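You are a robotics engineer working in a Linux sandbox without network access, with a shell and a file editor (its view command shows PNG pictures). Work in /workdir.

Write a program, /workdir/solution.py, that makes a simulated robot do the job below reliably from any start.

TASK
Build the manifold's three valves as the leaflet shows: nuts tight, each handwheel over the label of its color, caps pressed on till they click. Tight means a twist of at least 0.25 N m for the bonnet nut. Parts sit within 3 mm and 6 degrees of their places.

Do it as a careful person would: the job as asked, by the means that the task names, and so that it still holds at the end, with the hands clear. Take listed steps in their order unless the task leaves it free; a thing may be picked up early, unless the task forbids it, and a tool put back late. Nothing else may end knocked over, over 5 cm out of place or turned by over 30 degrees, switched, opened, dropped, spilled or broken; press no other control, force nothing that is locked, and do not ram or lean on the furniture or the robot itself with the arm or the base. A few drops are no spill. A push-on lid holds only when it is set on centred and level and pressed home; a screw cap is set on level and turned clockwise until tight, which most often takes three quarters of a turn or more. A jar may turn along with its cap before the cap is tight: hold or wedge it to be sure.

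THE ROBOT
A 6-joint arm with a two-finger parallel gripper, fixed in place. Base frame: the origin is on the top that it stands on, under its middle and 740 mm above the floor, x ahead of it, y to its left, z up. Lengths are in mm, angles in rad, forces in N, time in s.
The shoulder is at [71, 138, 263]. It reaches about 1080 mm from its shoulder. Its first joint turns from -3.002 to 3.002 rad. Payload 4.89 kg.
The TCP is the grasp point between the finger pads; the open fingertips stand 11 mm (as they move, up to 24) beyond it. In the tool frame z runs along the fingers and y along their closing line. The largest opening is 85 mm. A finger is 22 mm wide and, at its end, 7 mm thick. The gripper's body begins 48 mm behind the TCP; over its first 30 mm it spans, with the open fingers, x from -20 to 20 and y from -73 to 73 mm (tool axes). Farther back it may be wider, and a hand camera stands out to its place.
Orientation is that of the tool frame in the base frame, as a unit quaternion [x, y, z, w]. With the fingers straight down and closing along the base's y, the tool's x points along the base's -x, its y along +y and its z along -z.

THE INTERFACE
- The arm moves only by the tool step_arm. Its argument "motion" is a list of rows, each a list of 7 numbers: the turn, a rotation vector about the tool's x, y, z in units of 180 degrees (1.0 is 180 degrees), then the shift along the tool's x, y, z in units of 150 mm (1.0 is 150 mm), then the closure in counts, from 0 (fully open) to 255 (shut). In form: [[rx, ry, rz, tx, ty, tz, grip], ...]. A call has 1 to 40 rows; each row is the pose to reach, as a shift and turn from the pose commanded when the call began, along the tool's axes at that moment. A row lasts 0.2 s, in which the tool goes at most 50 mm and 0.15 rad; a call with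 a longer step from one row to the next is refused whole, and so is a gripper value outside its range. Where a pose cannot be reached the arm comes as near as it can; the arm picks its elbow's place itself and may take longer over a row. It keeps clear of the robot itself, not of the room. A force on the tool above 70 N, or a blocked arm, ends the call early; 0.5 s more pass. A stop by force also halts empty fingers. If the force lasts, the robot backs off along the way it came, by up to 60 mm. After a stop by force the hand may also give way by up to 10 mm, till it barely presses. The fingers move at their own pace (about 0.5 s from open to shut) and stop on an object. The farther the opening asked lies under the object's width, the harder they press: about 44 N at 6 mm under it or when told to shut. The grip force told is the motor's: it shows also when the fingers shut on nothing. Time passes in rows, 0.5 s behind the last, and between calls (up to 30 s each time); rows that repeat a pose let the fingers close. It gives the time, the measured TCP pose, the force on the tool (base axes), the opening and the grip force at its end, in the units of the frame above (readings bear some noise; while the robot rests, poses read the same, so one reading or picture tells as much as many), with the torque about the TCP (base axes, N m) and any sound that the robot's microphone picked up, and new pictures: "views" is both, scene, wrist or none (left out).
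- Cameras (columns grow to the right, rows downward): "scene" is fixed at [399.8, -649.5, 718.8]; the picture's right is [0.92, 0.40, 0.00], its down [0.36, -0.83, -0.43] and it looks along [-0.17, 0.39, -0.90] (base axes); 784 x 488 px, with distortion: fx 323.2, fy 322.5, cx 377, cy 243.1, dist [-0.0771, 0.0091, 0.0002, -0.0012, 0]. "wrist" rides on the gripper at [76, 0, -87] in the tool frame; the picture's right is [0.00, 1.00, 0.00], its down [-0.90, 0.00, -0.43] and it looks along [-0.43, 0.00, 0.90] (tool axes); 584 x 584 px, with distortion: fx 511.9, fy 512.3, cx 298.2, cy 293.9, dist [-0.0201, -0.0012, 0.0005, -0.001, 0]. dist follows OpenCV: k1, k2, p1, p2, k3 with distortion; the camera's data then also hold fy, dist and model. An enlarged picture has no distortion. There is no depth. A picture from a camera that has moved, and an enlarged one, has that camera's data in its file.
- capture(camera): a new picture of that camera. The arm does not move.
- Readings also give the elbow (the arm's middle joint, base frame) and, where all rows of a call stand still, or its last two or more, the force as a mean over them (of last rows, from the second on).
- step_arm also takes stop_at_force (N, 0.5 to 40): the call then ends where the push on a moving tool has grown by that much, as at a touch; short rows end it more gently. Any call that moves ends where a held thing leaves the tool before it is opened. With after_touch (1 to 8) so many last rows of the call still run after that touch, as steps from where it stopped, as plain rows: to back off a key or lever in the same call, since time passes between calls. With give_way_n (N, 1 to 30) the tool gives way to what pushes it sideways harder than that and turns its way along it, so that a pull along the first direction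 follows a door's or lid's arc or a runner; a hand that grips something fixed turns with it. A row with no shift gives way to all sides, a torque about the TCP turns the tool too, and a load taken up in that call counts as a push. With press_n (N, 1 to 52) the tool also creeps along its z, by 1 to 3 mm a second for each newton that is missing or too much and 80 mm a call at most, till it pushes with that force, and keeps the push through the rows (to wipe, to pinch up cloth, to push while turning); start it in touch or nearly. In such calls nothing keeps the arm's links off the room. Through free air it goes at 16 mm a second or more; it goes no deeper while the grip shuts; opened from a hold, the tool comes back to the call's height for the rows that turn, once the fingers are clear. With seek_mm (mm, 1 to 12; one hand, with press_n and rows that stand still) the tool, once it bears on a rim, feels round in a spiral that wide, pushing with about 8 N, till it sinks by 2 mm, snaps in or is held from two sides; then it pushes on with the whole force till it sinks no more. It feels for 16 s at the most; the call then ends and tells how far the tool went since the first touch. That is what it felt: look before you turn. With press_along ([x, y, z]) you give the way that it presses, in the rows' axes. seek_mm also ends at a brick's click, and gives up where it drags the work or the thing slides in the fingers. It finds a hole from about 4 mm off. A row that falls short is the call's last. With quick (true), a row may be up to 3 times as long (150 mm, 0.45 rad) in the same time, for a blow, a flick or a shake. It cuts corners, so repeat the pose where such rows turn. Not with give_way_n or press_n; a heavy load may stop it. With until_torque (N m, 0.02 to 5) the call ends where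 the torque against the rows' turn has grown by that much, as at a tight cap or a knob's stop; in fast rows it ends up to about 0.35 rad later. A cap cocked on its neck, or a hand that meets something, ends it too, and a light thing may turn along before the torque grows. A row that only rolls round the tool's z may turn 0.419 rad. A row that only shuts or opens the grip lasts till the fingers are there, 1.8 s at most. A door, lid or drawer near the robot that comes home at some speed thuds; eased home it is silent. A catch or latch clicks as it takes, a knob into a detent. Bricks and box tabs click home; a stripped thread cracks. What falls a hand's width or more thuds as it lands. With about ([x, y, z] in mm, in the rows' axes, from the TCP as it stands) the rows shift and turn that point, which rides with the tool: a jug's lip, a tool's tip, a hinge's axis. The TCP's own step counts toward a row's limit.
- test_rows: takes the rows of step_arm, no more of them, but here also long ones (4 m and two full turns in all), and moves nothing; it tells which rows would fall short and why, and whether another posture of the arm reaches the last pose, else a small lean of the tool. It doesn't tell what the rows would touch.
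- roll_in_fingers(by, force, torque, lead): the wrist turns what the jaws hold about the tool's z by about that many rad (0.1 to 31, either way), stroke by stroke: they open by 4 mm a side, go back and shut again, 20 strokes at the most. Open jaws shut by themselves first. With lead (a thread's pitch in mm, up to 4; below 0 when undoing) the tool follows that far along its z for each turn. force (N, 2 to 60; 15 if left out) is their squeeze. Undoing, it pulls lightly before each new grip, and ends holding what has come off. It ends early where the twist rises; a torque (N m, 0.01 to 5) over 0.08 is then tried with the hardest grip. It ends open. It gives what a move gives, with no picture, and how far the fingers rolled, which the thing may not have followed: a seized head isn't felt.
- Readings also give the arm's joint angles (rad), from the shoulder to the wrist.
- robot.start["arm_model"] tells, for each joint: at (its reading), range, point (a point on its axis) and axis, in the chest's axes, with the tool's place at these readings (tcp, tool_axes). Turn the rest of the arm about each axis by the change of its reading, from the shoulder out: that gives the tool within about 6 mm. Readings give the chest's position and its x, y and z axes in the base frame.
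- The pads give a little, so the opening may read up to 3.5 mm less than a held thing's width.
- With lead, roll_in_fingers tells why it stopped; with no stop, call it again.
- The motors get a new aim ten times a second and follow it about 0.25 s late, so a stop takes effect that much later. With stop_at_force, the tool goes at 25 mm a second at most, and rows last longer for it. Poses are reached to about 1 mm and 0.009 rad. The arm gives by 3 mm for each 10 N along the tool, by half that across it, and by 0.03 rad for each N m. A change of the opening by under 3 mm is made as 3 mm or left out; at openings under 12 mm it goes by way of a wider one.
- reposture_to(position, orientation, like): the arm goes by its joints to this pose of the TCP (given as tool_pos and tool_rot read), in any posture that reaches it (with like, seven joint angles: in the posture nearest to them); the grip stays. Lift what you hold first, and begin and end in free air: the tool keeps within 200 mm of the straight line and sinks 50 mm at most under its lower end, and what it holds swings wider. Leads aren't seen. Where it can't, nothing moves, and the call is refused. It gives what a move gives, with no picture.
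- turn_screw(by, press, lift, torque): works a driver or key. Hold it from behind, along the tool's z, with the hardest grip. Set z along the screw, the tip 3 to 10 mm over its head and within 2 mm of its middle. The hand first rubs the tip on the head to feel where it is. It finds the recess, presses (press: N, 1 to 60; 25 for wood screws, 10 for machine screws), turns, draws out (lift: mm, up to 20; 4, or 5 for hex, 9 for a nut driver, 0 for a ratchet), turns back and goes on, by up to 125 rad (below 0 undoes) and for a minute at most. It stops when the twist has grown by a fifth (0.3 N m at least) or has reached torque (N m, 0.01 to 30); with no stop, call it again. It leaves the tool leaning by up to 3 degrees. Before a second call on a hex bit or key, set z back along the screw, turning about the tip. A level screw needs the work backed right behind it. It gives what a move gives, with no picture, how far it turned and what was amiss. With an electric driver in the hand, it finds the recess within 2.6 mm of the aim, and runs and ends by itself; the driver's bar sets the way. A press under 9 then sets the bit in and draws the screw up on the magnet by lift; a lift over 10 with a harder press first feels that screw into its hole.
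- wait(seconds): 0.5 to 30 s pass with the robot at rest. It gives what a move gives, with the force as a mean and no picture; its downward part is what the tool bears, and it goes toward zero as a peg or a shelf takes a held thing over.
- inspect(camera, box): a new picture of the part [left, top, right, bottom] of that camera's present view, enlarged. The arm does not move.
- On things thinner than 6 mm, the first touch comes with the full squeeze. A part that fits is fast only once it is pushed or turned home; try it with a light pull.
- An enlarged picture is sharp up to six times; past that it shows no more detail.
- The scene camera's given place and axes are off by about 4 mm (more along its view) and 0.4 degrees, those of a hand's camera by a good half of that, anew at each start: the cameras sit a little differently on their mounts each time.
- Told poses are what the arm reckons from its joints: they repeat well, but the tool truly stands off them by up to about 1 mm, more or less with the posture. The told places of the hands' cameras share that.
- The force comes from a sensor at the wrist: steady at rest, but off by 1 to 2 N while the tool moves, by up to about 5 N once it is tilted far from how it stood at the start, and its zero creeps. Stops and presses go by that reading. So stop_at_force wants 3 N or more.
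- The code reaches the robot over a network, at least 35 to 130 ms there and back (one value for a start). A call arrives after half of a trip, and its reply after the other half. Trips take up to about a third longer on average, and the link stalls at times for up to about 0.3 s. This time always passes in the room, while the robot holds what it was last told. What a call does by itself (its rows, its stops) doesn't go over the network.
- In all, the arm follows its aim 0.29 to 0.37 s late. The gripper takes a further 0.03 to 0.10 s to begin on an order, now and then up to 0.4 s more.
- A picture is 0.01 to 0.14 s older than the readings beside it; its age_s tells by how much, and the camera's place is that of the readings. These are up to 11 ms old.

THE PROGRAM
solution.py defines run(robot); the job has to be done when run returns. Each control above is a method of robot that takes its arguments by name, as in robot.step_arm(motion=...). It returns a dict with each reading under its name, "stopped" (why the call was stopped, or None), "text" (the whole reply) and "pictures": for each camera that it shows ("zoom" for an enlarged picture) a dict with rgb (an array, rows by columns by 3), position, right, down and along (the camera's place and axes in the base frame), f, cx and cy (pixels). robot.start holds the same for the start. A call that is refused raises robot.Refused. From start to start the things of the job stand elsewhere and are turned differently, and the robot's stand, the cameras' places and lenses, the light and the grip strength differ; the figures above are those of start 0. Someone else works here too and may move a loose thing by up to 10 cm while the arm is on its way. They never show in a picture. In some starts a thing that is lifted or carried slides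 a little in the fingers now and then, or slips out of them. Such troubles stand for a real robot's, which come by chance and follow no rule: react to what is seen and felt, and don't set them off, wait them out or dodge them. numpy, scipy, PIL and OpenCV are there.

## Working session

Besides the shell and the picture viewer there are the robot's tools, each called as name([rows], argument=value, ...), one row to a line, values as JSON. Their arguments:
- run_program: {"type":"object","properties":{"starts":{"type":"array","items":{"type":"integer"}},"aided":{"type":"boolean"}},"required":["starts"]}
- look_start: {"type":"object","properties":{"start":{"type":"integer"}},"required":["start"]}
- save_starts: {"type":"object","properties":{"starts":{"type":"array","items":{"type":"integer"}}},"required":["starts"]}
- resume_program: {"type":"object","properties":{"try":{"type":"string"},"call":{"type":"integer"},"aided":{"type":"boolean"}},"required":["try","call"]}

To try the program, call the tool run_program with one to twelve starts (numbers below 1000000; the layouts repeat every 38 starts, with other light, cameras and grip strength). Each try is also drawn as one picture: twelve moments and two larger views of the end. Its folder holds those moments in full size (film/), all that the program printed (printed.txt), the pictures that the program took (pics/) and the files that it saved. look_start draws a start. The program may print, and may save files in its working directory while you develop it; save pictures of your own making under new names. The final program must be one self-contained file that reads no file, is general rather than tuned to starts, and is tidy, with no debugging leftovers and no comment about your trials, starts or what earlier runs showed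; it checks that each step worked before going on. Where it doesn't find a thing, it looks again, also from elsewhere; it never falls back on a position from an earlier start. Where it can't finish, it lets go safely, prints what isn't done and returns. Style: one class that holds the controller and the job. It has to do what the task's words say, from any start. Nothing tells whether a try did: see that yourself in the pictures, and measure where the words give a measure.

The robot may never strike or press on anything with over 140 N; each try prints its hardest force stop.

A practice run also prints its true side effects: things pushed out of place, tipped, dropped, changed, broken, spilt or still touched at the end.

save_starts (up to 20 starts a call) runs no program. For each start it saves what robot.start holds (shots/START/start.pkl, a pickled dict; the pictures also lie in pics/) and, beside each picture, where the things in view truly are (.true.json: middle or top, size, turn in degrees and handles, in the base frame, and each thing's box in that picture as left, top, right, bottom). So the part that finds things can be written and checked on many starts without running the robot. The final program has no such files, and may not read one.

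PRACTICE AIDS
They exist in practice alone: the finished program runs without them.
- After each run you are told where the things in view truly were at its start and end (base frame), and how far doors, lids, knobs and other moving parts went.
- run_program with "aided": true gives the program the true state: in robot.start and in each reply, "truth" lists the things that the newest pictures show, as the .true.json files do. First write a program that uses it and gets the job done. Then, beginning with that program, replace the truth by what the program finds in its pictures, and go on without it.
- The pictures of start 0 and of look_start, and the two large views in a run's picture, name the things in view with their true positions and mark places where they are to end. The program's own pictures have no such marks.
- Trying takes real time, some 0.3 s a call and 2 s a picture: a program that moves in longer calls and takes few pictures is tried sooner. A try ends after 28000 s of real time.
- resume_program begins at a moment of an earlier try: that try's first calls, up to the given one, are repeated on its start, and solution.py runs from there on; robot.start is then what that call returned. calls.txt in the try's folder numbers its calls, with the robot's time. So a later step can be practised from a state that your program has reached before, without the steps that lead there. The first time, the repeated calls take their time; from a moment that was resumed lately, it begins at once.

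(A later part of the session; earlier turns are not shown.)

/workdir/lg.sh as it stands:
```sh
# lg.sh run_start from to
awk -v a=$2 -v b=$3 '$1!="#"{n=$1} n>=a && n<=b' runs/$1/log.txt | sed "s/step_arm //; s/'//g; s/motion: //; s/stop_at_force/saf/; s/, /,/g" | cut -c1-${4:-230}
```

```bash
cd /workdir; grep -n "pick cap\|SETDOWN\|DROPPED\|SLID\|GONE\|RETRY\|NOWAY\|MOVED\|REPLAN\|70 N\|above\|NOTHELD\|MISGRIP" runs/044_start64/log.txt | cut -c1-260 | tail -30; grep -c comb runs/044_start*/log.txt
```

```text
749:535 step_arm {'motion': 15, 'views': 'wrist'} 1305.7 [546.8, -313.3, 282.3] [-0.1, 1.6, 0.9] [-0.29, -0.04, 0.06] 0.0 28.4 stops so far: 1, the hardest at 70 N
752:537 step_arm {'motion': 13, 'views': 'wrist'} 1309.3 [132.5, -306.2, 281.9] [0.3, 1.5, 0.7] [-0.28, 0.01, 0.09] 0.0 28.5 stops so far: 1, the hardest at 70 N
755:539 step_arm {'motion': 12, 'views': 'wrist'} 1312.7 [306.2, -139.9, 283.3] [-0.1, 0.3, 1.1] [-0.11, -0.01, -0.04] 0.0 27.9 stops so far: 1, the hardest at 70 N
758:541 step_arm {'motion': 11, 'views': 'wrist'} 1316.0 [615.6, -418.2, 282.3] [-0.1, -2.3, 1.4] [0.32, 0.08, 0.09] 0.0 27.9 stops so far: 1, the hardest at 70 N
762:543 step_arm {'motion': 18} 1350.3 [77.3, -188.9, 278.2] [-0.1, 1.1, 0.8] [-0.22, -0.05, 0.03] 0.0 28.2 stops so far: 1, the hardest at 70 N
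763:544 step_arm {'motion': 2, 'views': 'wrist'} 1351.4 [66.7, -162.6, 281.9] [0.1, 0.9, 0.7] [-0.2, -0.04, 0.04] 0.0 28.2 stops so far: 1, the hardest at 70 N
766:546 step_arm {'motion': 14, 'views': 'wrist'} 1355.2 [203.2, -310.2, 281.3] [-0.3, -0.3, 0.3] [0.04, -0.03, -0.04] 0.0 27.6 stops so far: 1, the hardest at 70 N
770:548 step_arm {'motion': 18} 1389.6 [330.6, 97.7, 258.3] [-0.3, 1.3, 1.1] [-0.27, -0.11, 0.1] 0.0 28.2 stops so far: 1, the hardest at 70 N
771:549 step_arm {'motion': 16, 'views': 'wrist'} 1393.4 [76.9, 248.1, 254.9] [1.1, -1.1, 2.2] [0.32, 0.16, -0.13] 0.0 28.2 stops so far: 1, the hardest at 70 N
778:552 step_arm {'motion': 18} 1399.7 [423.3, -148.5, 202.1] [0.7, -1.0, 1.1] [0.18, 0.15, -0.04] 0.0 27.7 stops so far: 1, the hardest at 70 N
779:553 step_arm {'motion': 13, 'views': 'wrist'} 1403.0 [100.9, -442.4, 256.0] [0.4, -0.3, 1.6] [0.07, 0.01, -0.03] 0.0 27.9 stops so far: 1, the hardest at 70 N
782:555 step_arm {'motion': 18} 1407.9 [621.4, -339.0, 325.6] [-0.2, -3.0, 0.7] [0.46, 0.06, 0.09] 0.0 28.5 stops so far: 1, the hardest at 70 N
783:556 step_arm {'motion': 12, 'views': 'wrist'} 1411.0 [826.4, -33.7, 283.4] [0.6, -2.9, 1.1] [0.46, 0.18, 0.13] 0.0 27.9 stops so far: 1, the hardest at 70 N
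786:558 step_arm {'motion': 18} 1415.6 [274.6, -311.3, 276.4] [0.3, -0.4, 1.3] [0.05, 0.02, -0.01] 0.0 28.3 stops so far: 1, the hardest at 70 N
787:559 step_arm {'motion': 4, 'views': 'wrist'} 1417.0 [195.1, -281.9, 281.5] [1.1, 0.2, 1.0] [-0.08, 0.13, -0.01] 0.0 27.9 stops so far: 1, the hardest at 70 N
790:561 step_arm {'motion': 4, 'views': 'wrist'} 1418.8 [136.6, -170.5, 282.2] [0.4, 0.7, 1.5] [-0.14, -0.02, 0.05] 0.0 28.4 stops so far: 1, the hardest at 70 N
793:563 step_arm {'motion': 12, 'views': 'wrist'} 1422.2 [352.1, -345.0, 270.6] [0.0, -0.7, 0.5] [0.08, 0.04, -0.01] 0.0 27.7 stops so far: 1, the hardest at 70 N
798:565 step_arm {'motion': 16, 'views': 'wrist'} 1456.2 [102.8, -171.4, 254.3] [0.5, 2.2, 2.6] [-0.42, -0.21, 0.24] 0.0 28.0 stops so far: 1, the hardest at 70 N
801:567 step_arm {'motion': 11, 'views': 'wrist'} 1459.4 [222.1, 39.0, 255.1] [-0.1, 1.9, 1.9] [-0.36, -0.18, 0.2] 0.0 28.1 stops so far: 1, the hardest at 70 N
804:569 step_arm {'motion': 18} 1464.0 [-10.0, 263.7, 252.7] [0.7, -1.1, 1.8] [0.22, 0.05, -0.09] 0.0 28.1 stops so far: 1, the hardest at 70 N
805:570 step_arm {'motion': 8, 'views': 'wrist'} 1466.2 [-162.4, 218.9, 256.2] [0.7, -2.7, 2.1] [0.46, 0.11, -0.12] 0.0 28.1 stops so far: 1, the hardest at 70 N
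808:572 step_arm {'motion': 18} 1470.9 [346.7, 13.3, 241.3] [0.4, -1.5, 1.1] [0.24, 0.13, -0.05] 0.0 28.3 stops so far: 1, the hardest at 70 N
809:573 step_arm {'motion': 6, 'views': 'wrist'} 1472.8 [227.0, -51.5, 255.6] [0.9, -2.2, 1.6] [0.39, 0.14, -0.12] 0.0 28.0 stops so far: 1, the hardest at 70 N
812:575 step_arm {'motion': 14} 1476.4 [279.2, -200.5, 199.8] [-0.4, -0.7, 0.9] [0.1, -0.03, -0.02] 0.0 27.8 stops so far: 1, the hardest at 70 N
813:576 step_arm {'motion': 5} 1478.0 [279.4, -200.3, 186.0] [0.5, -0.6, 0.8] [0.08, 0.1, 0.0] 0.0 27.9 stops so far: 1, the hardest at 70 N
814:577 step_arm {'motion': 4} 1479.5 [279.4, -200.3, 186.0] [0.6, -0.5, 1.0] [0.07, 0.11, 0.01] 0.0 28.5 stops so far: 1, the hardest at 70 N
815:578 step_arm {'motion': 2} 1480.6 [280.0, -199.8, 182.4] [0.8, -0.4, 0.5] [0.04, 0.14, 0.01] 0.0 28.3 stops so far: 1, the hardest at 70 N
816:579 step_arm {'motion': 7, 'stop_at_force': 5} 1482.6 [279.8, -199.7, 156.7] [0.4, -0.8, 1.3] [0.09, 0.1, 0.02] 0.0 28.2 stops so far: 1, the hardest at 70 N
818:580 step_arm {'motion': 7} 1484.7 [279.5, -199.1, 186.1] [0.1, -0.5, -0.3] [0.06, 0.05, -0.02] 0.0 28.4 stops so far: 1, the hardest at 70 N
820:582 step_arm {'motion': 19, 'views': 'wrist'} 1489.5 [359.8, -226.2, 342.2] [0.1, -0.9, -0.2] [0.12, 0.01, -0.01] 0.0 27.8 stops so far: 1, the hardest at 70 N
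runs/044_start33/log.txt:50
runs/044_start60/log.txt:50
runs/044_start61/log.txt:50
runs/044_start62/log.txt:50
runs/044_start64/log.txt:50
runs/044_start65/log.txt:50
```

```bash
cd /workdir; grep "identify\|comb" runs/044_start62/log.txt | cut -c1-130 | tail -75
```

```text
# identify cap [427.14, -447.9, 0.0] 1.0 [0.8, 0.79, 0.0, 0.82]
# identify wheel [-51.42, -373.55, -0.0] 1.0 [0.44, 0.91, 0.0, 0.71]
# identify wheel [130.15, -321.88, -0.0] 1.0 [0.6, 0.87, 0.0, 0.92]
# identify cover [57.71, -293.6, 0.2] 1.0 [0.74, 0.91, 0.0, 0.98]
# identify cover [30.28, -405.87, 0.2] 1.0 [0.71, 0.91, 0.0, 0.96]
# identify nut [170.05, -708.81, 0.0] 1.0 [0.65, 0.97, 0.0, 0.97]
# identify nut [401.82, -627.99, 0.0] 1.0 [0.56, 0.97, 0.0, 0.85]
# identify cover [66.54, -586.65, 0.2] 1.0 [0.53, 0.57, 0.0, 0.58]
# identify cartridge [150.89, -618.83, 0.0] 1.0 [0.68, 0.9, 0.0, 0.93]
# identify cartridge [255.18, -432.47, 0.0] 1.0 [0.68, 1.0, 0.0, 0.92]
# identify cap [231.99, -694.43, 0.0] 1.0 [0.79, 0.89, 0.0, 0.87]
# identify cap [427.32, -447.42, 0.0] 1.0 [0.8, 0.9, 0.0, 0.88]
# identify cap [297.59, -523.66, 0.0] 1.0 [0.77, 1.0, 0.0, 0.92]
# comb [300.48, -442.38, 10.0] 729 575
# identify nut [506.07, -846.35, 0.0] 1.0 [0.69, 0.99, 0.0, 1.01]
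# identify cartridge [373.11, -854.26, 0.0] 1.0 [0.64, 1.0, 0.0, 0.9]
# comb [407.08, -845.29, 10.0] 575 387
# identify wheel [-188.71, -472.03, -0.0] 1.0 [0.6, 0.95, 0.0, 0.97]
# identify cover [9.47, -172.23, 23.9] 0.0 [0.02, 0.75, 0.12, 0.17]
# comb [-38.93, -442.82, 10.0] 387 290
# comb [131.0, -612.31, 10.0] 290 281
# identify cap [26.16, -231.56, 9.05] 0.0 [0.17, 1.0, 0.64, 0.27]
# comb [151.63, -166.8, 10.0] 281 237
# comb [682.6, -654.01, 10.0] 237 143
# comb [173.54, -697.1, 10.0] 143 134
# comb [45.76, -315.43, 10.0] 134 129
# comb [67.28, -548.75, 10.0] 129 123
# comb [24.35, -166.97, 10.0] 123 113
# comb [24.63, -379.1, 10.0] 113 106
# comb [109.37, -294.14, 10.0] 106 100
# comb [237.15, -675.81, 10.0] 100 95
# comb [-81.8, -103.47, 10.0] 95 86
# identify cap [325.16, -616.37, 14.0] 1.0 [0.06, 0.17, 0.0, -0.06]
# comb [46.15, -612.42, 10.0] 86 83
# comb [-144.97, -464.18, 10.0] 83 79
# comb [322.62, -1142.39, 10.0] 79 64
# comb [385.56, -611.97, 10.0] 64 60
# identify cover [-218.29, -165.01, 23.9] 0.0 [0.33, 0.95, 0.25, 0.51]
# identify cap [162.24, 8.57, 9.05] 0.0 [0.11, 0.9, 0.49, 0.24]
# comb [66.72, -124.49, 10.0] 60 55
# comb [-60.23, -379.21, 10.0] 55 49
# comb [-145.41, -124.77, 10.0] 49 45
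# comb [109.87, -675.97, 10.0] 45 40
# comb [88.29, -400.23, 10.0] 40 39
# comb [-17.58, -548.86, 10.0] 39 36
# comb [406.58, -463.45, 10.0] 36 33
# comb [321.67, -421.14, 10.0] 680 562
# comb [343.35, -781.73, 10.0] 562 451
# comb [-17.69, -464.01, 10.0] 451 384
# comb [130.44, -188.04, 10.0] 384 329
# comb [618.93, -632.88, 10.0] 329 223
# comb [173.48, -654.68, 10.0] 223 206
# comb [343.75, -1078.72, 10.0] 206 146
# identify cover [-195.57, -124.6, 23.9] 0.0 [0.42, 1.0, 0.5, 0.52]
# identify cover [174.08, -70.93, 23.9] 0.0 [0.14, 0.58, 0.54, 0.01]
# comb [24.35, -166.97, 10.0] 146 134
# comb [-272.25, -464.34, 10.0] 134 125
# comb [-39.32, -145.84, 10.0] 125 116
# comb [-272.36, -379.49, 10.0] 116 111
# comb [512.56, -399.67, 10.0] 111 97
# comb [109.7, -548.7, 10.0] 97 93
# identify cap [-284.03, -314.41, 9.05] 0.0 [0.39, 0.99, 0.43, 0.5]
# comb [-314.62, -506.83, 10.0] 93 81
# comb [-124.23, -103.53, 10.0] 81 72
# comb [640.51, -908.62, 10.0] 72 60
# comb [-272.47, -294.64, 10.0] 60 56
# comb [67.0, -336.62, 10.0] 56 51
# comb [152.74, -1015.33, 10.0] 51 44
# identify cover [-20.94, -218.33, 23.9] 0.0 [0.44, 1.0, 0.39, 0.56]
# comb [87.9, -103.25, 10.0] 44 39
# comb [385.61, -654.4, 10.0] 39 36
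# comb [237.15, -675.81, 10.0] 36 34
# comb [-272.58, -209.79, 10.0] 34 31
# comb [45.92, -442.71, 10.0] 31 30
# comb [788.8, -759.93, 10.0] 30 24
```

```bash
cd /workdir; sed -i 's/| cut -c1/| sed "s#stops so far[^|]*##" | cut -c1/' lg.sh; grep -n "^# \(pick cap\|SETDOWN\|DROPPED\|SLID\|GONE\|RETRY\|NOWAY\|MOVED\|REPLAN\|NOTHELD\|MISGRIP\|identify\)" runs/044_start64/log.txt | cut -c1-160 | tail -22; grep -n -m1 "70 N" runs/044_start64/log.txt | cut -c1-300
```

```text
530:# identify cap [98.49, -144.96, 9.05] 0.0 [0.1, 0.63, 0.37, 0.12]
537:# SETDOWN 0 1.16
543:# SLID
544:# SETDOWN 0 0.58
559:# identify cap [629.74, 7.91, 9.05] 0.0 [0.67, 0.92, 0.0, 0.84]
560:# pick cap [629.74, 7.91, 9.05] 0.0
566:# REPLAN cap [629.74, 7.91, 9.05] [643.06, 5.14, 9.05] 0.0
567:# pick cap [682.21, -61.09, 0.0] 1.0
602:# pick cap [643.06, 5.14, 9.05] 0.0
608:# REPLAN cap [643.06, 5.14, 9.05] [629.98, 7.57, 9.05] 0.0
609:# pick cap [629.98, 7.57, 9.05] 0.0
615:# REPLAN cap [629.98, 7.57, 9.05] [643.27, 4.95, 9.05] 0.0
616:# pick cap [643.27, 4.95, 9.05] 0.0
622:# REPLAN cap [643.27, 4.95, 9.05] [630.08, 7.38, 9.05] 0.0
623:# pick cap [630.08, 7.38, 9.05] 0.0
624:# NOWAY cap [630.08, 7.38, 9.05]
637:# identify cap [643.27, 5.59, 9.05] 0.0 [0.59, 0.83, 0.0, 0.75]
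638:# pick cap [643.27, 5.59, 9.05] 0.0
639:# NOWAY cap [643.27, 5.59, 9.05]
652:# identify cap [630.94, 7.13, 9.05] 0.0 [0.62, 0.91, 0.0, 0.8]
681:# identify cap [-0.51, 103.9, 9.05] 0.0 [0.04, 0.54, 0.22, 0.08]
775:# identify cap [1.28, 104.65, 9.05] 0.0 [0.04, 0.52, 0.12, 0.11]
645:467 step_arm {'motion': 12, 'stop_at_force': 15} 1062.1 [633.0, 6.7, 41.6] [-0.4, -0.7, 0.4] [0.1, 0.01, 0.0] 0.0 27.8 stops so far: 1, the hardest at 70 N|stopped in row 3: the force on the tool passed its limit at 70 N (the readings are from after the stop); the commanded pose is now the measu
```

```bash
cd /workdir; sh lg.sh 044_start64 393 413 200; echo ...; sh lg.sh 044_start64 440 475 210
```

```text
393 {18} 934.0 [171.3,-312.0,133.4] [0.7,1.0,1.4] [-0.23,0.07,-0.02] 32.8 0.1 
394 {7,views: wrist} 936.0 [129.3,-259.3,53.7] [0.5,-0.1,3.4] [-0.39,0.15,-0.03] 32.8 0.1 
395 inspect {camera: wrist,box: [11,151,264,405]}  2.29 times; it has an f,cx and cy of its own
# examine cover [107.56,-143.19,23.9] 0.0 [0.05,0.83,0.44,0.07,0.06] [107.35,-139.83,19.75] 0.03
# examine cap [98.49,-144.96,9.05] 0.0 [0.1,0.63,0.37,0.12,0.11] [100.97,-138.73,1.56] -0.08
# identify cap [98.49,-144.96,9.05] 0.0 [0.1,0.63,0.37,0.12]
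396 inspect {camera: wrist,box: [235,220,364,349]}  4.52 times; it has an f,cx and cy of its own
# examine cap [166.54,-180.02,0.0] 1.0 [0.7,0.53,0.0,0.6,0.62] [166.11,-180.96,1.29] 1.0
397 {2} 939.4 [134.7,-248.0,49.1] [0.6,-1.0,2.7] [-0.27,0.11,0.02] 32.8 0.0 
398 {13,saf: 6} 942.7 [158.6,-197.0,22.8] [0.0,-0.4,2.5] [-0.26,0.06,-0.06] 32.8 0.1 
399 {2} 944.0 [157.9,-196.2,22.8] [0.6,-0.6,2.9] [-0.25,0.09,0.02] 17.5 34.8 
400 {11} 946.8 [131.2,-258.4,53.6] [1.5,0.4,2.4] [-0.3,0.18,0.06] 17.5 35.2 
# SETDOWN 0 1.16
401 test_rows {26}  every row is in reach
402 {18} 952.3 [607.5,-160.9,144.2] [0.1,1.5,1.8] [-0.4,-0.08,0.0] 17.5 34.9 
403 {9} 954.8 [626.8,15.8,87.6] [0.6,2.1,2.1] [-0.4,-0.19,0.27] 17.5 34.8 
404 inspect {camera: wrist,box: [194,302,401,508]}  2.81 times; it has an f,cx and cy of its own
# hold cap [0.12,-0.12,0.0,0.0,0.69,0.59] [-5.79,-0.97,19.69,33.2,0.49,0.68]
# SLID
# SETDOWN 0 0.58
405 test_rows {5}  every row is in reach
406 {5} 957.5 [620.5,18.9,109.8] [0.3,1.0,1.4] [-0.24,-0.06,0.08] 17.5 35.1 
407 inspect {camera: wrist,box: [203,304,385,485]}  3.20 times; it has an f,cx and cy of its own
# hold cap [-0.03,-0.0,0.0,0.0,0.47,0.63] [-0.72,0.09,-1.53,6.69,0.49,0.64]
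# still
408 {3} 959.5 [620.9,19.8,65.0] [0.3,1.4,1.5] [-0.3,-0.06,0.12] 17.5 35.0 
409 {8,saf: 4} 961.8 [621.6,19.7,41.8] [1.2,1.2,0.8] [-0.25,0.1,0.12] 17.5 34.6 
410 {1} 962.9 [621.6,19.7,41.7] [1.0,1.4,0.8] [-0.27,0.1,0.13] 32.8 0.0 
411 {10} 965.5 [620.7,19.2,109.3] [0.9,1.0,0.6] [-0.23,0.07,0.08] 32.8 0.1 
412 test_rows {5}  every row is in reach
413 {6,views: wrist} 967.7 [642.9,11.5,312.8] [0.5,1.6,0.3] [-0.29,0.07,0.09] 32.8 0.1 
...
440 {2} 1010.3 [374.3,-200.2,181.6] [0.5,-0.8,1.3] [0.12,0.1,-0.01] 0.0 28.2 
441 {7,saf: 5} 1012.4 [374.8,-200.6,162.8] [0.9,-0.8,1.8] [0.07,0.12,-0.01] 0.0 24.7 stopped in row 7: the force on the tool changed by as much as was asked; the commanded pose now lies on the rows line,as far 
442 {9,press_n: 38,press_along: [-0.0008558750422438321,0.0026956064414595466,0.9999960005839146],give_way_n: 1} 1014.8 [374.8,-201.1,161.1] [1.2,0.2,38.3] [0.16,0.13,0.0] 0.0 25.1 heard: snap
443 {11} 1017.7 [373.2,-199.1,162.7] [1.0,-0.9,0.5] [0.13,0.17,0.0] 0.0 27.7 
# height cap 0.7
444 {6} 1019.5 [375.1,-199.7,186.1] [0.7,-0.1,0.7] [0.02,0.12,-0.02] 0.0 28.0 
# pick cap [643.06,5.14,9.05] 0.0
# station False 18.0 [-0.25,329.09,15.03,0.42,0.04,-0.08] 24.0 [-30.12,4.81,68.52]
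445 test_rows {14}  every row is in reach
446 {13,views: wrist} 1023.4 [598.5,11.5,98.0] [0.6,-1.7,1.2] [0.3,0.16,0.08] 32.8 0.0 
447 inspect {camera: wrist,box: [234,199,366,331]}  4.42 times; it has an f,cx and cy of its own
# examine cap [629.98,7.57,9.05] 0.0 [0.74,0.82,0.0,0.93,0.93] [629.07,7.72,9.91] 0.01
# REPLAN cap [643.06,5.14,9.05] [629.98,7.57,9.05] 0.0
# pick cap [629.98,7.57,9.05] 0.0
# station False 18.0 [-0.2,769.04,28.6,-1.05,-0.04,-0.02] 60.0 [34.22,-5.42,60.0]
448 test_rows {17}  every row is in reach
449 {17,views: wrist} 1029.1 [682.2,-1.3,84.2] [0.1,2.6,2.5] [-0.41,-0.27,0.34] 32.8 0.0 
450 inspect {camera: wrist,box: [234,330,363,459]}  4.52 times; it has an f,cx and cy of its own
# examine cap [643.27,4.95,9.05] 0.0 [0.54,0.79,0.0,0.69,0.64] [642.03,5.07,6.93] 0.06
# REPLAN cap [629.98,7.57,9.05] [643.27,4.95,9.05] 0.0
# pick cap [643.27,4.95,9.05] 0.0
# station False 18.0 [-0.24,329.37,15.02,0.42,0.03,-0.08] 24.0 [-30.11,4.88,68.52]
451 test_rows {17}  every row is in reach
452 {17,views: wrist} 1034.7 [597.7,12.8,97.3] [0.4,-2.2,1.3] [0.36,0.14,0.1] 32.8 0.0 
453 inspect {camera: wrist,box: [230,202,362,334]}  4.42 times; it has an f,cx and cy of its own
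# examine cap [630.08,7.38,9.05] 0.0 [0.73,0.81,0.0,0.91,0.94] [628.89,7.57,10.14] 0.01
# REPLAN cap [643.27,4.95,9.05] [630.08,7.38,9.05] 0.0
# pick cap [630.08,7.38,9.05] 0.0
# NOWAY cap [630.08,7.38,9.05]
# rake [-0.22,461.81,70.98,0.0,0.0,-0.12] [45.0,0.0,0.0] 32.37
454 test_rows {6}  every row is in reach
455 {5} 1038.4 [638.7,6.6,92.6] [-0.3,-0.5,-0.4] [0.06,-0.02,-0.01] 0.0 28.5 
456 {21,saf: 4} 1042.8 [638.4,6.0,41.8] [0.4,-0.2,2.0] [0.02,0.1,-0.01] 0.0 25.1 stopped in row 19: the force on the tool changed by as much as was asked; the commanded pose now lies on the rows line,as far alo
457 {1} 1043.7 [638.6,6.0,41.7] [-1.3,-0.1,8.5] [0.05,0.14,-0.01] 0.0 25.0 
458 {12,saf: 15} 1044.7 [640.4,5.5,41.4] [0.8,-0.1,1.1] [0.02,0.04,0.0] 0.0 25.3 stopped in row 3: the force on the tool changed by as much as was asked; the commanded pose now lies on the rows line,as far alon
459 {7} 1046.8 [640.3,5.4,69.7] [0.5,-0.6,0.7] [0.07,0.1,-0.02] 0.0 28.2 
460 test_rows {12}  every row is in reach
461 {13,views: wrist} 1050.4 [682.4,-25.1,312.2] [0.0,0.2,0.4] [-0.08,-0.02,-0.04] 0.0 28.3 
462 inspect {camera: wrist,box: [178,230,304,355]}  4.63 times; it has an f,cx and cy of its own
# examine cover [644.84,14.38,23.9] 0.0 [0.17,0.48,0.0,0.15,0.17] [641.67,12.69,-14.68] 0.02
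# examine cap [643.27,5.59,9.05] 0.0 [0.53,0.84,0.0,0.69,0.75] [642.79,5.74,9.96] 0.09
# identify cap [643.27,5.59,9.05] 0.0 [0.59,0.83,0.0,0.75]
# pick cap [643.27,5.59,9.05] 0.0
# NOWAY cap [643.27,5.59,9.05]
# rake [-0.22,460.02,71.31,-0.0,-0.0,0.55] [-45.0,0.0,0.0] 32.31
463 test_rows {10}  every row is in reach
464 {9} 1055.7 [635.2,7.1,91.3] [0.2,-0.3,0.5] [0.05,0.05,-0.01] 0.0 28.4 
465 {21,saf: 4} 1060.1 [635.8,6.9,41.6] [0.5,0.1,1.2] [-0.02,0.09,0.01] 0.0 28.9 stopped in row 19: the force on the tool changed by as much as was asked; the commanded pose now lies on the rows line,as far alo
466 {1} 1061.0 [635.9,6.8,41.5] [-1.6,0.3,8.5] [0.0,0.11,0.0] 0.0 25.0 
467 {12,saf: 15} 1062.1 [633.0,6.7,41.6] [-0.4,-0.7,0.4] [0.1,0.01,0.0] 0.0 27.8 |stopped in row 3: the force on the tool passed its limit at 70 N (the readings are from after the stop); the commanded pose is n
468 {7} 1064.2 [633.1,7.0,70.0] [0.3,-0.5,0.1] [0.08,0.08,-0.02] 0.0 28.0 
469 test_rows {7}  every row is in reach
470 {8,views: wrist} 1066.8 [606.1,-19.5,312.3] [-0.1,1.6,1.3] [-0.33,-0.07,0.01] 0.0 27.7 
471 inspect {camera: wrist,box: [286,261,411,387]}  4.63 times; it has an f,cx and cy of its own
# examine cover [641.97,13.75,23.9] 0.0 [0.05,0.64,0.0,0.17,0.23] [649.82,11.89,-29.98] -0.03
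# examine cap [630.94,7.13,9.05] 0.0 [0.59,0.92,0.0,0.78,0.8] [630.6,7.11,11.73] -0.01
# identify cap [630.94,7.13,9.05] 0.0 [0.62,0.91,0.0,0.8]
472 test_rows {3}  every row is in reach
473 {4,views: wrist} 1070.3 [600.1,-16.4,402.4] [-0.1,0.8,0.3] [-0.18,-0.04,-0.01] 0.0 28.4 
# comb [584.94,9.93,10.0] 725 564
474 test_rows {5}  every row is in reach
475 {6,views: wrist} 1072.6 [674.9,-170.9,401.9] [0.1,0.4,0.2] [-0.09,0.0,-0.01] 0.0 27.4 
# comb [674.86,-140.12,10.0] 564 458
```

```bash
cd /workdir; cat pv.py; S=380 python3 pv.py 044_start64 414 447 450 453 462 471; sh lg.sh 044_start64 413 420 200; cat src/e_parts.py
```

```text
# pv.py run_start calls... : sheet of the pictures taken at these guard calls (a-b ranges allowed)
from off import *
import cv2
ev=events('runs/'+sys.argv[1]); want=[]
for a in sys.argv[2:]:
    lo,*hi=map(int,a.split('-')); want+=[e for e in ev if lo<=e['i']<=(hi[0] if hi else lo)]
S=int(os.environ.get('S',300)); ims=[]
for e in want:
    im=cv2.resize(np.clip(cv2.imread(e['fn'])*1.3,0,255).astype(np.uint8),(S,S),interpolation=cv2.INTER_AREA); cv2.putText(im,str(e['i']),(3,16),0,.6,(0,255,255),2); ims.append(im)
c=min(len(ims),1500//S); ims+=[ims[0]*0]*(-len(ims)%c)
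cv2.imwrite('/tmp/s.png',np.vstack([np.hstack(ims[i:i+c]) for i in range(0,len(ims),c)]))
413 {6,views: wrist} 967.7 [642.9,11.5,312.8] [0.5,1.6,0.3] [-0.29,0.07,0.09] 32.8 0.1 
414 inspect {camera: wrist,box: [226,261,351,387]}  4.64 times; it has an f,cx and cy of its own
# examine cover [643.58,14.2,23.9] 0.0 [0.08,0.59,0.0,0.19,0.28] [649.08,11.15,-29.49] -0.08
# examine cap [629.74,7.91,9.05] 0.0 [0.62,0.92,0.0,0.8,0.84] [629.35,8.05,15.15] -0.01
# identify cap [629.74,7.91,9.05] 0.0 [0.67,0.92,0.0,0.84]
# pick cap [629.74,7.91,9.05] 0.0
# station False 18.0 [-0.21,711.38,67.03,-0.73,-0.03,-0.03] 42.0 [49.53,-8.09,55.74]
415 test_rows {7}  every row is in reach
416 {7,views: wrist} 972.0 [696.2,-2.6,82.8] [0.0,2.0,2.0] [-0.36,-0.17,0.21] 32.8 0.1 
417 inspect {camera: wrist,box: [232,221,363,352]}  4.45 times; it has an f,cx and cy of its own
# examine cap [643.06,5.14,9.05] 0.0 [0.57,0.82,0.0,0.72,0.56] [634.58,7.45,-11.19] 0.29
# REPLAN cap [629.74,7.91,9.05] [643.06,5.14,9.05] 0.0
# pick cap [682.21,-61.09,0.0] 1.0
# station False 18.0 [-0.31,510.57,80.32,0.0,0.0,-0.05] 0.0 [0.0,0.0,75.0]
418 test_rows {7}  every row is in reach
419 {7,views: wrist} 975.9 [682.5,-61.4,101.5] [0.5,-0.2,0.7] [0.04,0.1,-0.02] 32.8 0.0 
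420 inspect {camera: wrist,box: [230,207,363,340]}  4.39 times; it has an f,cx and cy of its own
# examine cap [681.69,-61.99,0.0] 1.0 [0.79,0.88,0.0,0.86,0.9] [681.04,-61.81,1.71] 1.0

    # ------------------------------------------------------------------ what a part looks like

    @staticmethod
    def revolve(shape, radius, height, angle):
        radius = radius + shape.lobes * np.cos(6 * angle) * np.clip(radius - 24, 0, 1)
        return np.stack(np.broadcast_arrays(radius * np.cos(angle), radius * np.sin(angle), height), -1)

    @staticmethod
    def in_sight(shape, eye, points):
        """Which points of a part are not hidden by the part itself, all in its own frame."""
        solid = cv2.fillPoly(np.zeros((280, 130), np.uint8), [np.int32(np.round(4 * shape.profile + (0, 8)))], 1)
        solid = cv2.erode(solid, np.ones((5, 5)))
        rays = (eye - points) / np.linalg.norm(eye - points, axis=-1, keepdims=True)
        x, y, z = np.moveaxis(points[:, None] + rays[:, None] * np.geomspace(0.8, 50, 48)[:, None], -1, 0)
        radius = np.hypot(x, y)
        radius -= shape.lobes * np.cos(6 * np.arctan2(y, x)) * (radius > 20)
        return ~solid[np.clip(4 * z + 8.5, 0, 279).astype(int), np.clip(4 * radius + 0.5, 0, 129).astype(int)].any(1)

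    @staticmethod
    def thinned(weights, count):
        """Indices of an even sample, each as likely as its weight."""
        total = np.cumsum(weights) + 1e-9
        return np.minimum(np.searchsorted(total, (np.arange(count) + 0.5) / count * total[-1]), len(total) - 1)

    def edge_lines(self, shape, eye, shows):
        """A part's sharp rims and outline as the eye sees them: ([point, tangent] each, their length, all points)."""
        angle = np.linspace(0, 2 * np.pi, 72, endpoint=False)
        along = np.linspace(0.05, 0.95, 10)
        starts, ends = [], []
        for index, (a, b) in enumerate(zip(shape.profile, np.roll(shape.profile, -1, 0))):
            if a[0] > 0 and index not in shape.soft:
                starts.append(self.revolve(shape, *a, angle))
                ends.append(np.roll(starts[-1], -1, 0))
            if b[1] > a[1] and not shape.lobes:
                cosine = (a[0] + (b[0] - a[0]) * (eye[2] - a[1]) / (b[1] - a[1])) / max(np.hypot(*eye[:2]), 1e-6)
                for side in (-1, 1) if abs(cosine) < 1 else ():
                    turned = np.arctan2(eye[1], eye[0]) + side * np.arccos(cosine)
                    starts.append(self.revolve(shape, *(a + (b - a) * (along[:, None] - 0.05)).T, turned))
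                    ends.append(self.revolve(shape, *(a + (b - a) * (along[:, None] + 0.05)).T, turned))
        starts, ends = np.vstack(starts), np.vstack(ends)
        points, steps = (starts + ends) / 2, ends - starts
        lengths = np.linalg.norm(np.cross(steps, eye / np.linalg.norm(eye)), axis=1) * shows(points)
        lines = np.stack([points, steps / np.linalg.norm(steps, axis=1, keepdims=True)], 1)
        return lines[self.thinned(lengths, 160)], lengths.sum(), points

    def face_points(self, kind, eye, up):
        """Points spread over the faces that show the part's own colour; chrome only does where it mirrors the room."""
        shape = SHAPES[kind]
        corners, steps = shape.profile, np.roll(shape.profile, -1, 0) - shape.profile
        count = 900
        which = self.thinned(np.linalg.norm(steps, axis=1) * (corners[:, 0] + steps[:, 0] / 2), count)
        radius, height = (corners[which] + steps[which] * (0.1 + np.arange(count) * 0.7549 % 0.8)[:, None]).T
        angle = np.arange(count) * 2.39996
        points = self.revolve(shape, radius, height, angle)
        out, down = (steps[which] / np.linalg.norm(steps[which], axis=1, keepdims=True)).T[::-1]
        normals = np.c_[out * np.cos(angle), out * np.sin(angle), -down]
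        sight = eye / np.linalg.norm(eye)
        facing = normals @ sight
        weights = facing * (facing > 0.2)
        if kind == "cover":
            weights *= 0.001 + (2 * facing * (normals @ up) - sight @ up > 0.1)
        return points[self.thinned(weights, 120)]

    def part_matcher(self, shot, part, pose, blur):
        """A function that tells how well the picture shows the part at poses near this one.

        It returns the evidence, which grows with every edge that is explained, or with parts=True the shares of its
        edges and of its faces that show, and how far its colour spills over its outline.
        """
        shape, tones = SHAPES[part.kind], self.tones(shot)
        eye = self.apply(np.linalg.inv(pose), shot.pose[:3, 3])

        def shows(points):
            if part is self.held:
                free = np.abs(self.apply(np.linalg.inv(shot.tool) @ pose, points)[:, 1]) < shot.opening / 2 - 0.3
            else:
                free = self.lookup(shot, self.fingers(shot), self.apply(pose, points)) != 1
            return self.in_sight(shape, eye, points) & free

        lines, length, rims = self.edge_lines(shape, eye, shows)
        edges = self.matcher(shot, lines, pose, blur)
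        faces = self.face_points(part.kind, eye, pose[2, :3])
        faces = faces[shows(faces)]
        outward = np.cross(eye, self.circle(1, 0, 24) @ shot.pose[:3, :3].T @ pose[:3, :3])
        outward /= np.linalg.norm(outward, axis=1, keepdims=True)
        halo = rims[(rims @ outward.T).argmax(0)] + 2.5 * outward
        tone = tones[part.colour or ("brass" if part.kind in ("nut", "cartridge") else "grey")]
        white = (faces[:, 2] < 17.9) & (part.kind == "cartridge")

        def shown(image, points, poses):
            placed = points @ np.swapaxes(poses[:, :3, :3], 1, 2) + poses[:, None, :3, 3]
            return np.nan_to_num(self.lookup(shot, image, placed)).sum(-1)

        def score(poses, parts=False):
            face = (shown(tone, faces[~white], poses) + shown(tones["grey"], faces[white], poses)) / max(len(faces), 1)
            edge, spill = edges(poses), shown(tone, halo, poses) / len(halo) * (part is not self.held)
            if parts:
                return edge, face, spill
            return (edge - 0.3) * length / (10 * shape.radius + 3 * shape.height) + 0.6 * face - 0.4 * spill

        return score

    # ------------------------------------------------------------------ fitting a part to a picture

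    def about_middle(self, kind, pose, shifts, turns):
        """The pose shifted, and turned about the part's middle by rotation vectors in the base frame."""
        axes = Rotation.from_rotvec(turns).as_matrix() @ pose[:3, :3]
        half = SHAPES[kind].height / 2
        return self.make_pose(pose[:3, 3] + half * pose[:3, 2] + shifts - half * axes[..., 2], axes)

    def refine(self, shot, part, pose, moves, blurs):
        """Climbs to the best fit; each move is a shift and a turn of about a millimetre's worth in the picture."""
        moves = np.array(moves, float)
        for blur in blurs:
            score, start = self.part_matcher(shot, part, pose, blur), pose

            def moved(amounts):
                return self.about_middle(part.kind, start, *np.split(amounts @ moves, 2, -1))

            steps = np.full(len(moves), 1.6 * blur)
            pose = moved(self.climb(lambda amounts: score(moved(amounts)), 0 * steps, steps, 4)[0])
        score = self.part_matcher(shot, part, pose, blurs[-1])
        edge, face, spill = np.ravel(score(pose[None], parts=True))
        return Record(pose=pose, evidence=score(pose[None])[0], edge=edge, face=face, spill=spill)

    def free_moves(self, shot, part, pose):
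        """The moves of a part that may lie anyhow: across the picture, in depth, and its turns."""
        shape = SHAPES[part.kind]
        sight = pose[:3, 3] - shot.pose[:3, 3]
        depth = sight * min(0.4 / shape.radius, 0.02)
        turns = pose[:3, :3].T[:3 if shape.lobes else 2] / max(shape.radius, shape.height / 2)
        shifts = (*shot.pose[:3, :2].T, depth)
        return [np.r_[shift, 0, 0, 0] for shift in shifts] + [np.r_[0, 0, 0, turn] for turn in turns]

    def best_shifts(self, shot, part, poses, shifts, blur, count):
        """The best few of the poses, each after the best of the shifts."""
        found = []
        for pose in poses:
            tried = self.shifted(np.tile(pose, (len(shifts), 1, 1)), shifts)
            scores = self.part_matcher(shot, part, pose, blur)(tried)
            found.append((scores.max(), tried[scores.argmax()]))
        return [pose for _, pose in sorted(found, key=lambda item: -item[0])[:count]]

    def spins(self, kind):
        return self.turn("z", np.radians([0, 15, 30, 45] if SHAPES[kind].lobes else [0]))

    def locate(self, shot, part, pixel, floor, tilt):
        """Fits the part near that pixel, lying on that floor at that tilt."""
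        shape, lying, fits = SHAPES[part.kind], tilt % 180 != 0, []
        yaws = np.radians(np.arange(0, 360, 15) if lying else [0])
        axes = self.turn("z", yaws)[:, None] @ self.turn("y", np.radians(tilt)) @ self.spins(part.kind)
        axes = axes.reshape(-1, 3, 3)
        height = floor + self.depth(part.kind, axes[0, 2, 2]) + shape.height / 2 * axes[0, 2, 2]
        poses = self.make_pose(self.at_height(shot, pixel, height) - shape.height / 2 * axes[..., 2], axes)
        for pose in self.best_shifts(shot, part, poses, self.grid((14, 14, 0), (15, 15, 1)), 1.4, 4 if lying else 1):
            turns = [UP] * lying + [pose[:3, 2]] * bool(shape.lobes)
            moves = list(np.eye(6)[:2]) + [np.r_[0, 0, 0, turn / 25] for turn in turns]
            fits.append(self.refine(shot, part, pose, moves, (1.0, 0.5, 0.25)))
        return max(fits, key=lambda fit: fit.evidence)

    @staticmethod
    def convincing(fit, edge=0.33):
        return fit.edge > edge and fit.face > 0.35 and fit.spill < 0.5 and fit.evidence > 0.45

    def examine(self, shot, part, pixel, floor):
        """Fits the part in a close picture however it lies, leaning on something too."""
        shape = SHAPES[part.kind]
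        fits = [self.locate(shot, part, pixel, floor, tilt) for tilt in shape.rests if tilt % 180 == 0]
        if not any(self.convincing(fit, 0.55) for fit in fits):
            fits += [self.locate(shot, part, pixel, floor, tilt) for tilt in shape.rests if tilt % 180]
        rivals = []
        for fit in sorted(fits, key=lambda fit: -fit.evidence)[:2]:
            moves = self.free_moves(shot, part, fit.pose)
            rivals.append((fit, self.refine(shot, part, fit.pose, moves, (1.5, 0.6, 0.25))))
        fit, free = max(rivals, key=lambda pair: max(pair[0].evidence, pair[1].evidence) + 0.04 * pair[0].pose[2, 2])
        self.note("examine", part.kind, fit.pose[:3, 3], fit.pose[2, 2], np.array([fit.edge, fit.face, fit.spill, fit.evidence, free.evidence]), free.pose[:3, 3], free.pose[2, 2])
        same = free.pose[:3, 2] @ fit.pose[:3, 2] > 0.992 and np.linalg.norm(free.pose[:3, 3] - fit.pose[:3, 3]) < 8
        sunk = self.depth(part.kind, free.pose[2, 2]) - free.pose[2, 3]
        if same:
            return Record(**{**vars(max(fit, free, key=lambda fit: fit.evidence)), "pose": fit.pose})
        if free.evidence < max(fit.evidence + 0.15, 0.62) or -sunk > floor + 40:
            return fit
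        sight = free.pose[:3, 3] - shot.pose[:3, 3]
        free.pose = self.shifted(free.pose, sight * max(sunk, 0) / sight[2])
        return free

    def axis_turned(self, old, new):
        """The new pose with the old one's spin about the part's axis."""
        turn = Rotation.align_vectors(new[None, :3, 2], old[None, :3, 2])[0]
        return self.make_pose(new[:3, 3], turn.as_matrix() @ old[:3, :3])

    def fit_hold(self, shot, part):
        """Two fits of the held part: one nearly as it was gripped, and one slid or swung in the fingers."""
        shape, expected = SHAPES[part.kind], shot.tool @ part.in_hand
        spun = expected @ self.make_pose([0, 0, 0], self.spins(part.kind))
        ahead, across, along = np.c_[shot.tool[:3, :3].T, np.zeros((3, 3))]
        spin = [np.r_[0, 0, 0, expected[:3, 2] / 25]] * bool(shape.lobes)
        fits = []
        for way, amounts in ((along, np.arange(-2, 5)), (ahead, np.arange(-2, 3))):
            pose = self.best_shifts(shot, part, spun, amounts[:, None] * way[:3], 0.7, 1)[0]
            fits.append(self.refine(shot, part, pose, [way, across] + spin, (0.5, 0.25)))
        still = fits[0] if fits[0].evidence > fits[1].evidence + 0.03 else fits[1]
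        poses = [self.about_middle(part.kind, pose, 0, swing * across[:3]) for pose in spun
                 for swing in np.radians(np.arange(-100, 101, 10))]
        shifts = self.grid((14, 0, 16), (15, 1, 17)) @ shot.tool[:3, :3].T
        starts = self.best_shifts(shot, part, spun, shifts, 1.2, 1)
        fits = []
        for pose in starts + self.best_shifts(shot, part, poses, shifts, 1.2, 3):
            moves = self.free_moves(shot, part, pose)
            moves = moves[1:3] + moves[5:] + [np.roll(across, 3) / max(shape.radius, 15)]
            pose = self.refine(shot, part, pose, moves, (1.0, 0.5)).pose
            fits.append(self.refine(shot, part, pose, moves + [across], (0.4, 0.25)))
        slid = max(fits, key=lambda fit: fit.evidence - 0.01 * abs((fit.pose - expected)[:3, 3] @ ahead[:3]))
        self.note("hold", part.kind, *[np.r_[(fit.pose - expected)[:3, 3] @ shot.tool[:3, :3], np.degrees(np.arccos(min(1, fit.pose[:3, 2] @ expected[:3, 2]))), fit.edge, fit.evidence] for fit in (still, slid)])
        return still, slid
```

View /tmp/s.png

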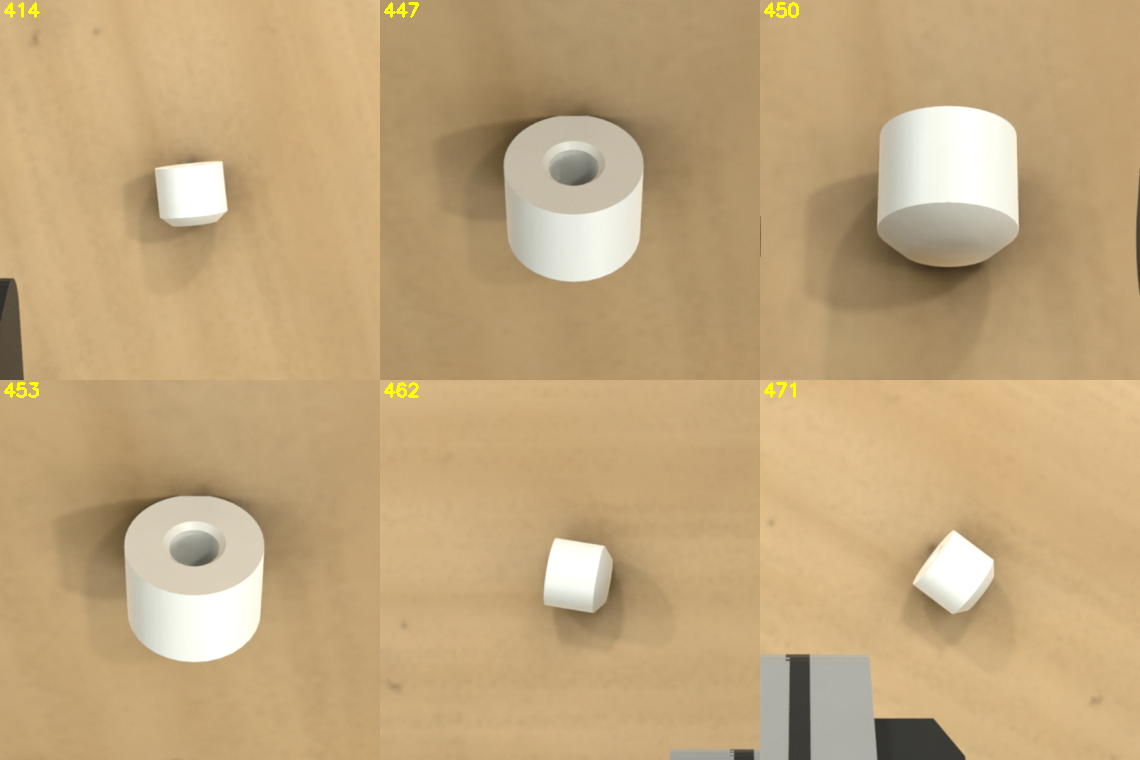

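```bash
cd /workdir; cat off.py; grep -l keep.pkl *.py; cat src/d_fit.py | sed -n 1,60p
```

```text
import sys,numpy as np,pickle
def source(files): return ''.join(open('/workdir/src/%s.py'%f).read() for f in files.split(','))
from lib import load
class R:
    def note(s,*a): pass
LAY=pickle.load(open('/workdir/lay.pkl','rb'))
import json,re,glob,ast,os
from lib import loadpic
def events(d):
    """log lines joined with pictures: list of dict(kind, notes, pos, pic, truth)"""
    pics=sorted(glob.glob(d+'/pics/*.png')); pics=[p for p in pics if not os.path.basename(p).startswith('000_')]
    tr={}
    if os.path.exists(d+'/truth.pkl'):
        with open(d+'/truth.pkl','rb') as f:
            while True:
                try: i,t=pickle.load(f); tr[i]=t
                except EOFError: break
    out=[]; notes=[]; pos=None; width=None
    for l in open(d+'/log.txt'):
        if l[0]=='#': notes.append(l[2:].strip()); continue
        i=int(l.split()[0])
        m=re.search(r'\} [\d.]+ (\[.*?\]) \[.*?\] \[.*?\] ([\d.]+)',l)
        if m: pos=np.array(ast.literal_eval(m.group(1))); width=float(m.group(2))
        if 'inspect' in l or "'views'" in l or 'capture' in l:
            if not pics: break
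            out.append(dict(i=i,notes=notes,pos=pos,width=width,fn=pics.pop(0),truth=tr.get(i))); notes=[]
    return out
def start_of(d):
    s=int(d.rstrip('/').split('start')[1])
    st=dict(load(0)[0]); 
    if s<28: return load(s)[0]
    st['pictures']={'wrist':loadpic(d+'/pics/000_wrist.png'),'scene':loadpic(d+'/pics/000_scene.png')}
    l=open(d+'/log.txt').readline(); st.update(ast.literal_eval(l[2:]))
    return st
def shot_of(b,e):
    b.reading=dict(b.reading,tool_pos=e['pos'],width=e['width']); return b.shot(loadpic(e['fn']))
solution.py
t16.py

    # ------------------------------------------------------------------ fitting outlines to pictures

    @staticmethod
    def edges(shot, blur):
        """The picture's edges as a field of doubled angles; faint and strong edges count nearly alike."""
        if blur in shot.edges:
            return shot.edges[blur]
        level = np.log(cv2.GaussianBlur(shot.rgb, (0, 0), blur) + 10)
        dx, dy = (cv2.Sobel(level, cv2.CV_32F, *order) * blur / 8 for order in ((1, 0), (0, 1)))
        xx, yy, xy = ((a * b).sum(2) for a, b in ((dx, dx), (dy, dy), (dx, dy)))
        strength = np.sqrt(xx + yy) + 1e-6
        peak = cv2.dilate(strength, np.ones((2 * int(1.3 * blur + 0.5) + 1,) * 2))
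        shot.edges[blur] = np.stack([xx - yy, 2 * xy], -1) / (strength * (peak + 0.03))[..., None]
        return shot.edges[blur]

    def matcher(self, shot, lines, pose, blur):
        """A function that scores (up to 1) how well lines, [point, tangent] each, show at poses near this one."""
        points = self.apply(pose, lines[:, 0])
        tangent = self.project(shot, points + lines[:, 1] @ pose[:3, :3].T) - self.project(shot, points)
        angle = 2 * np.arctan2(tangent[:, 1], tangent[:, 0])
        wanted = -np.stack([np.cos(angle), np.sin(angle)], -1)
        scale = shot.lens[0, 0] / np.linalg.norm(pose[:3, 3] - shot.pose[:3, 3])
        field = self.edges(shot, 0.9 * 1.4 ** max(0, round(np.log(blur * scale / 0.9) / np.log(1.4))))

        def score(poses):
            placed = lines[:, 0] @ np.swapaxes(poses[:, :3, :3], 1, 2) + poses[:, None, :3, 3]
            return np.nan_to_num(self.lookup(shot, field, placed) * wanted).sum(-1).mean(-1)

        return score

    @staticmethod
    def grid(spans, counts):
        return np.array(list(product(*[np.linspace(-span, span, count) for span, count in zip(spans, counts)])))

    def climb(self, score, start, steps, rounds=5):
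        """The nearby top of a function that scores many parameter sets at once: (parameters, score)."""
        best, pattern = np.array(start, float), self.grid(steps, [5 if len(steps) < 4 else 3] * len(steps))
        for shrink in 0.6 ** np.arange(rounds):
            scores = score(best + shrink * pattern)
            best = best + shrink * pattern[scores.argmax()]
        return best, scores.max()

    def ring_lines(self, radius, height, count):
        points = self.circle(radius, height, count)
        return np.stack([points, np.cross(UP, points) / radius], 1)

    # ------------------------------------------------------------------ necks and camera calibration

    def find_neck(self, shot, guess, doubt):
        """The middle of a neck's top ring as this one picture shows it, or None."""
        lines = np.vstack([self.ring_lines(radius, 0.0, 60) for radius in NECK_RINGS])
        score = self.matcher(shot, lines, self.make_pose(guess), 0.4)
        tried = guess + self.grid((11, 11, 0), (56, 56, 1))
        start = tried[score(self.make_pose(tried)).argmax()]
        score = self.matcher(shot, lines, self.make_pose(start), 0.2)
        sight = (start - shot.pose[:3, 3]) / np.linalg.norm(start - shot.pose[:3, 3])
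        axes = np.array([shot.pose[:3, 0], shot.pose[:3, 1], sight])
        shift, quality = self.climb(lambda shifts: score(self.make_pose(start + shifts @ axes)),
                                    [0, 0, 0], (0.5, 0.5, doubt), 7)
```

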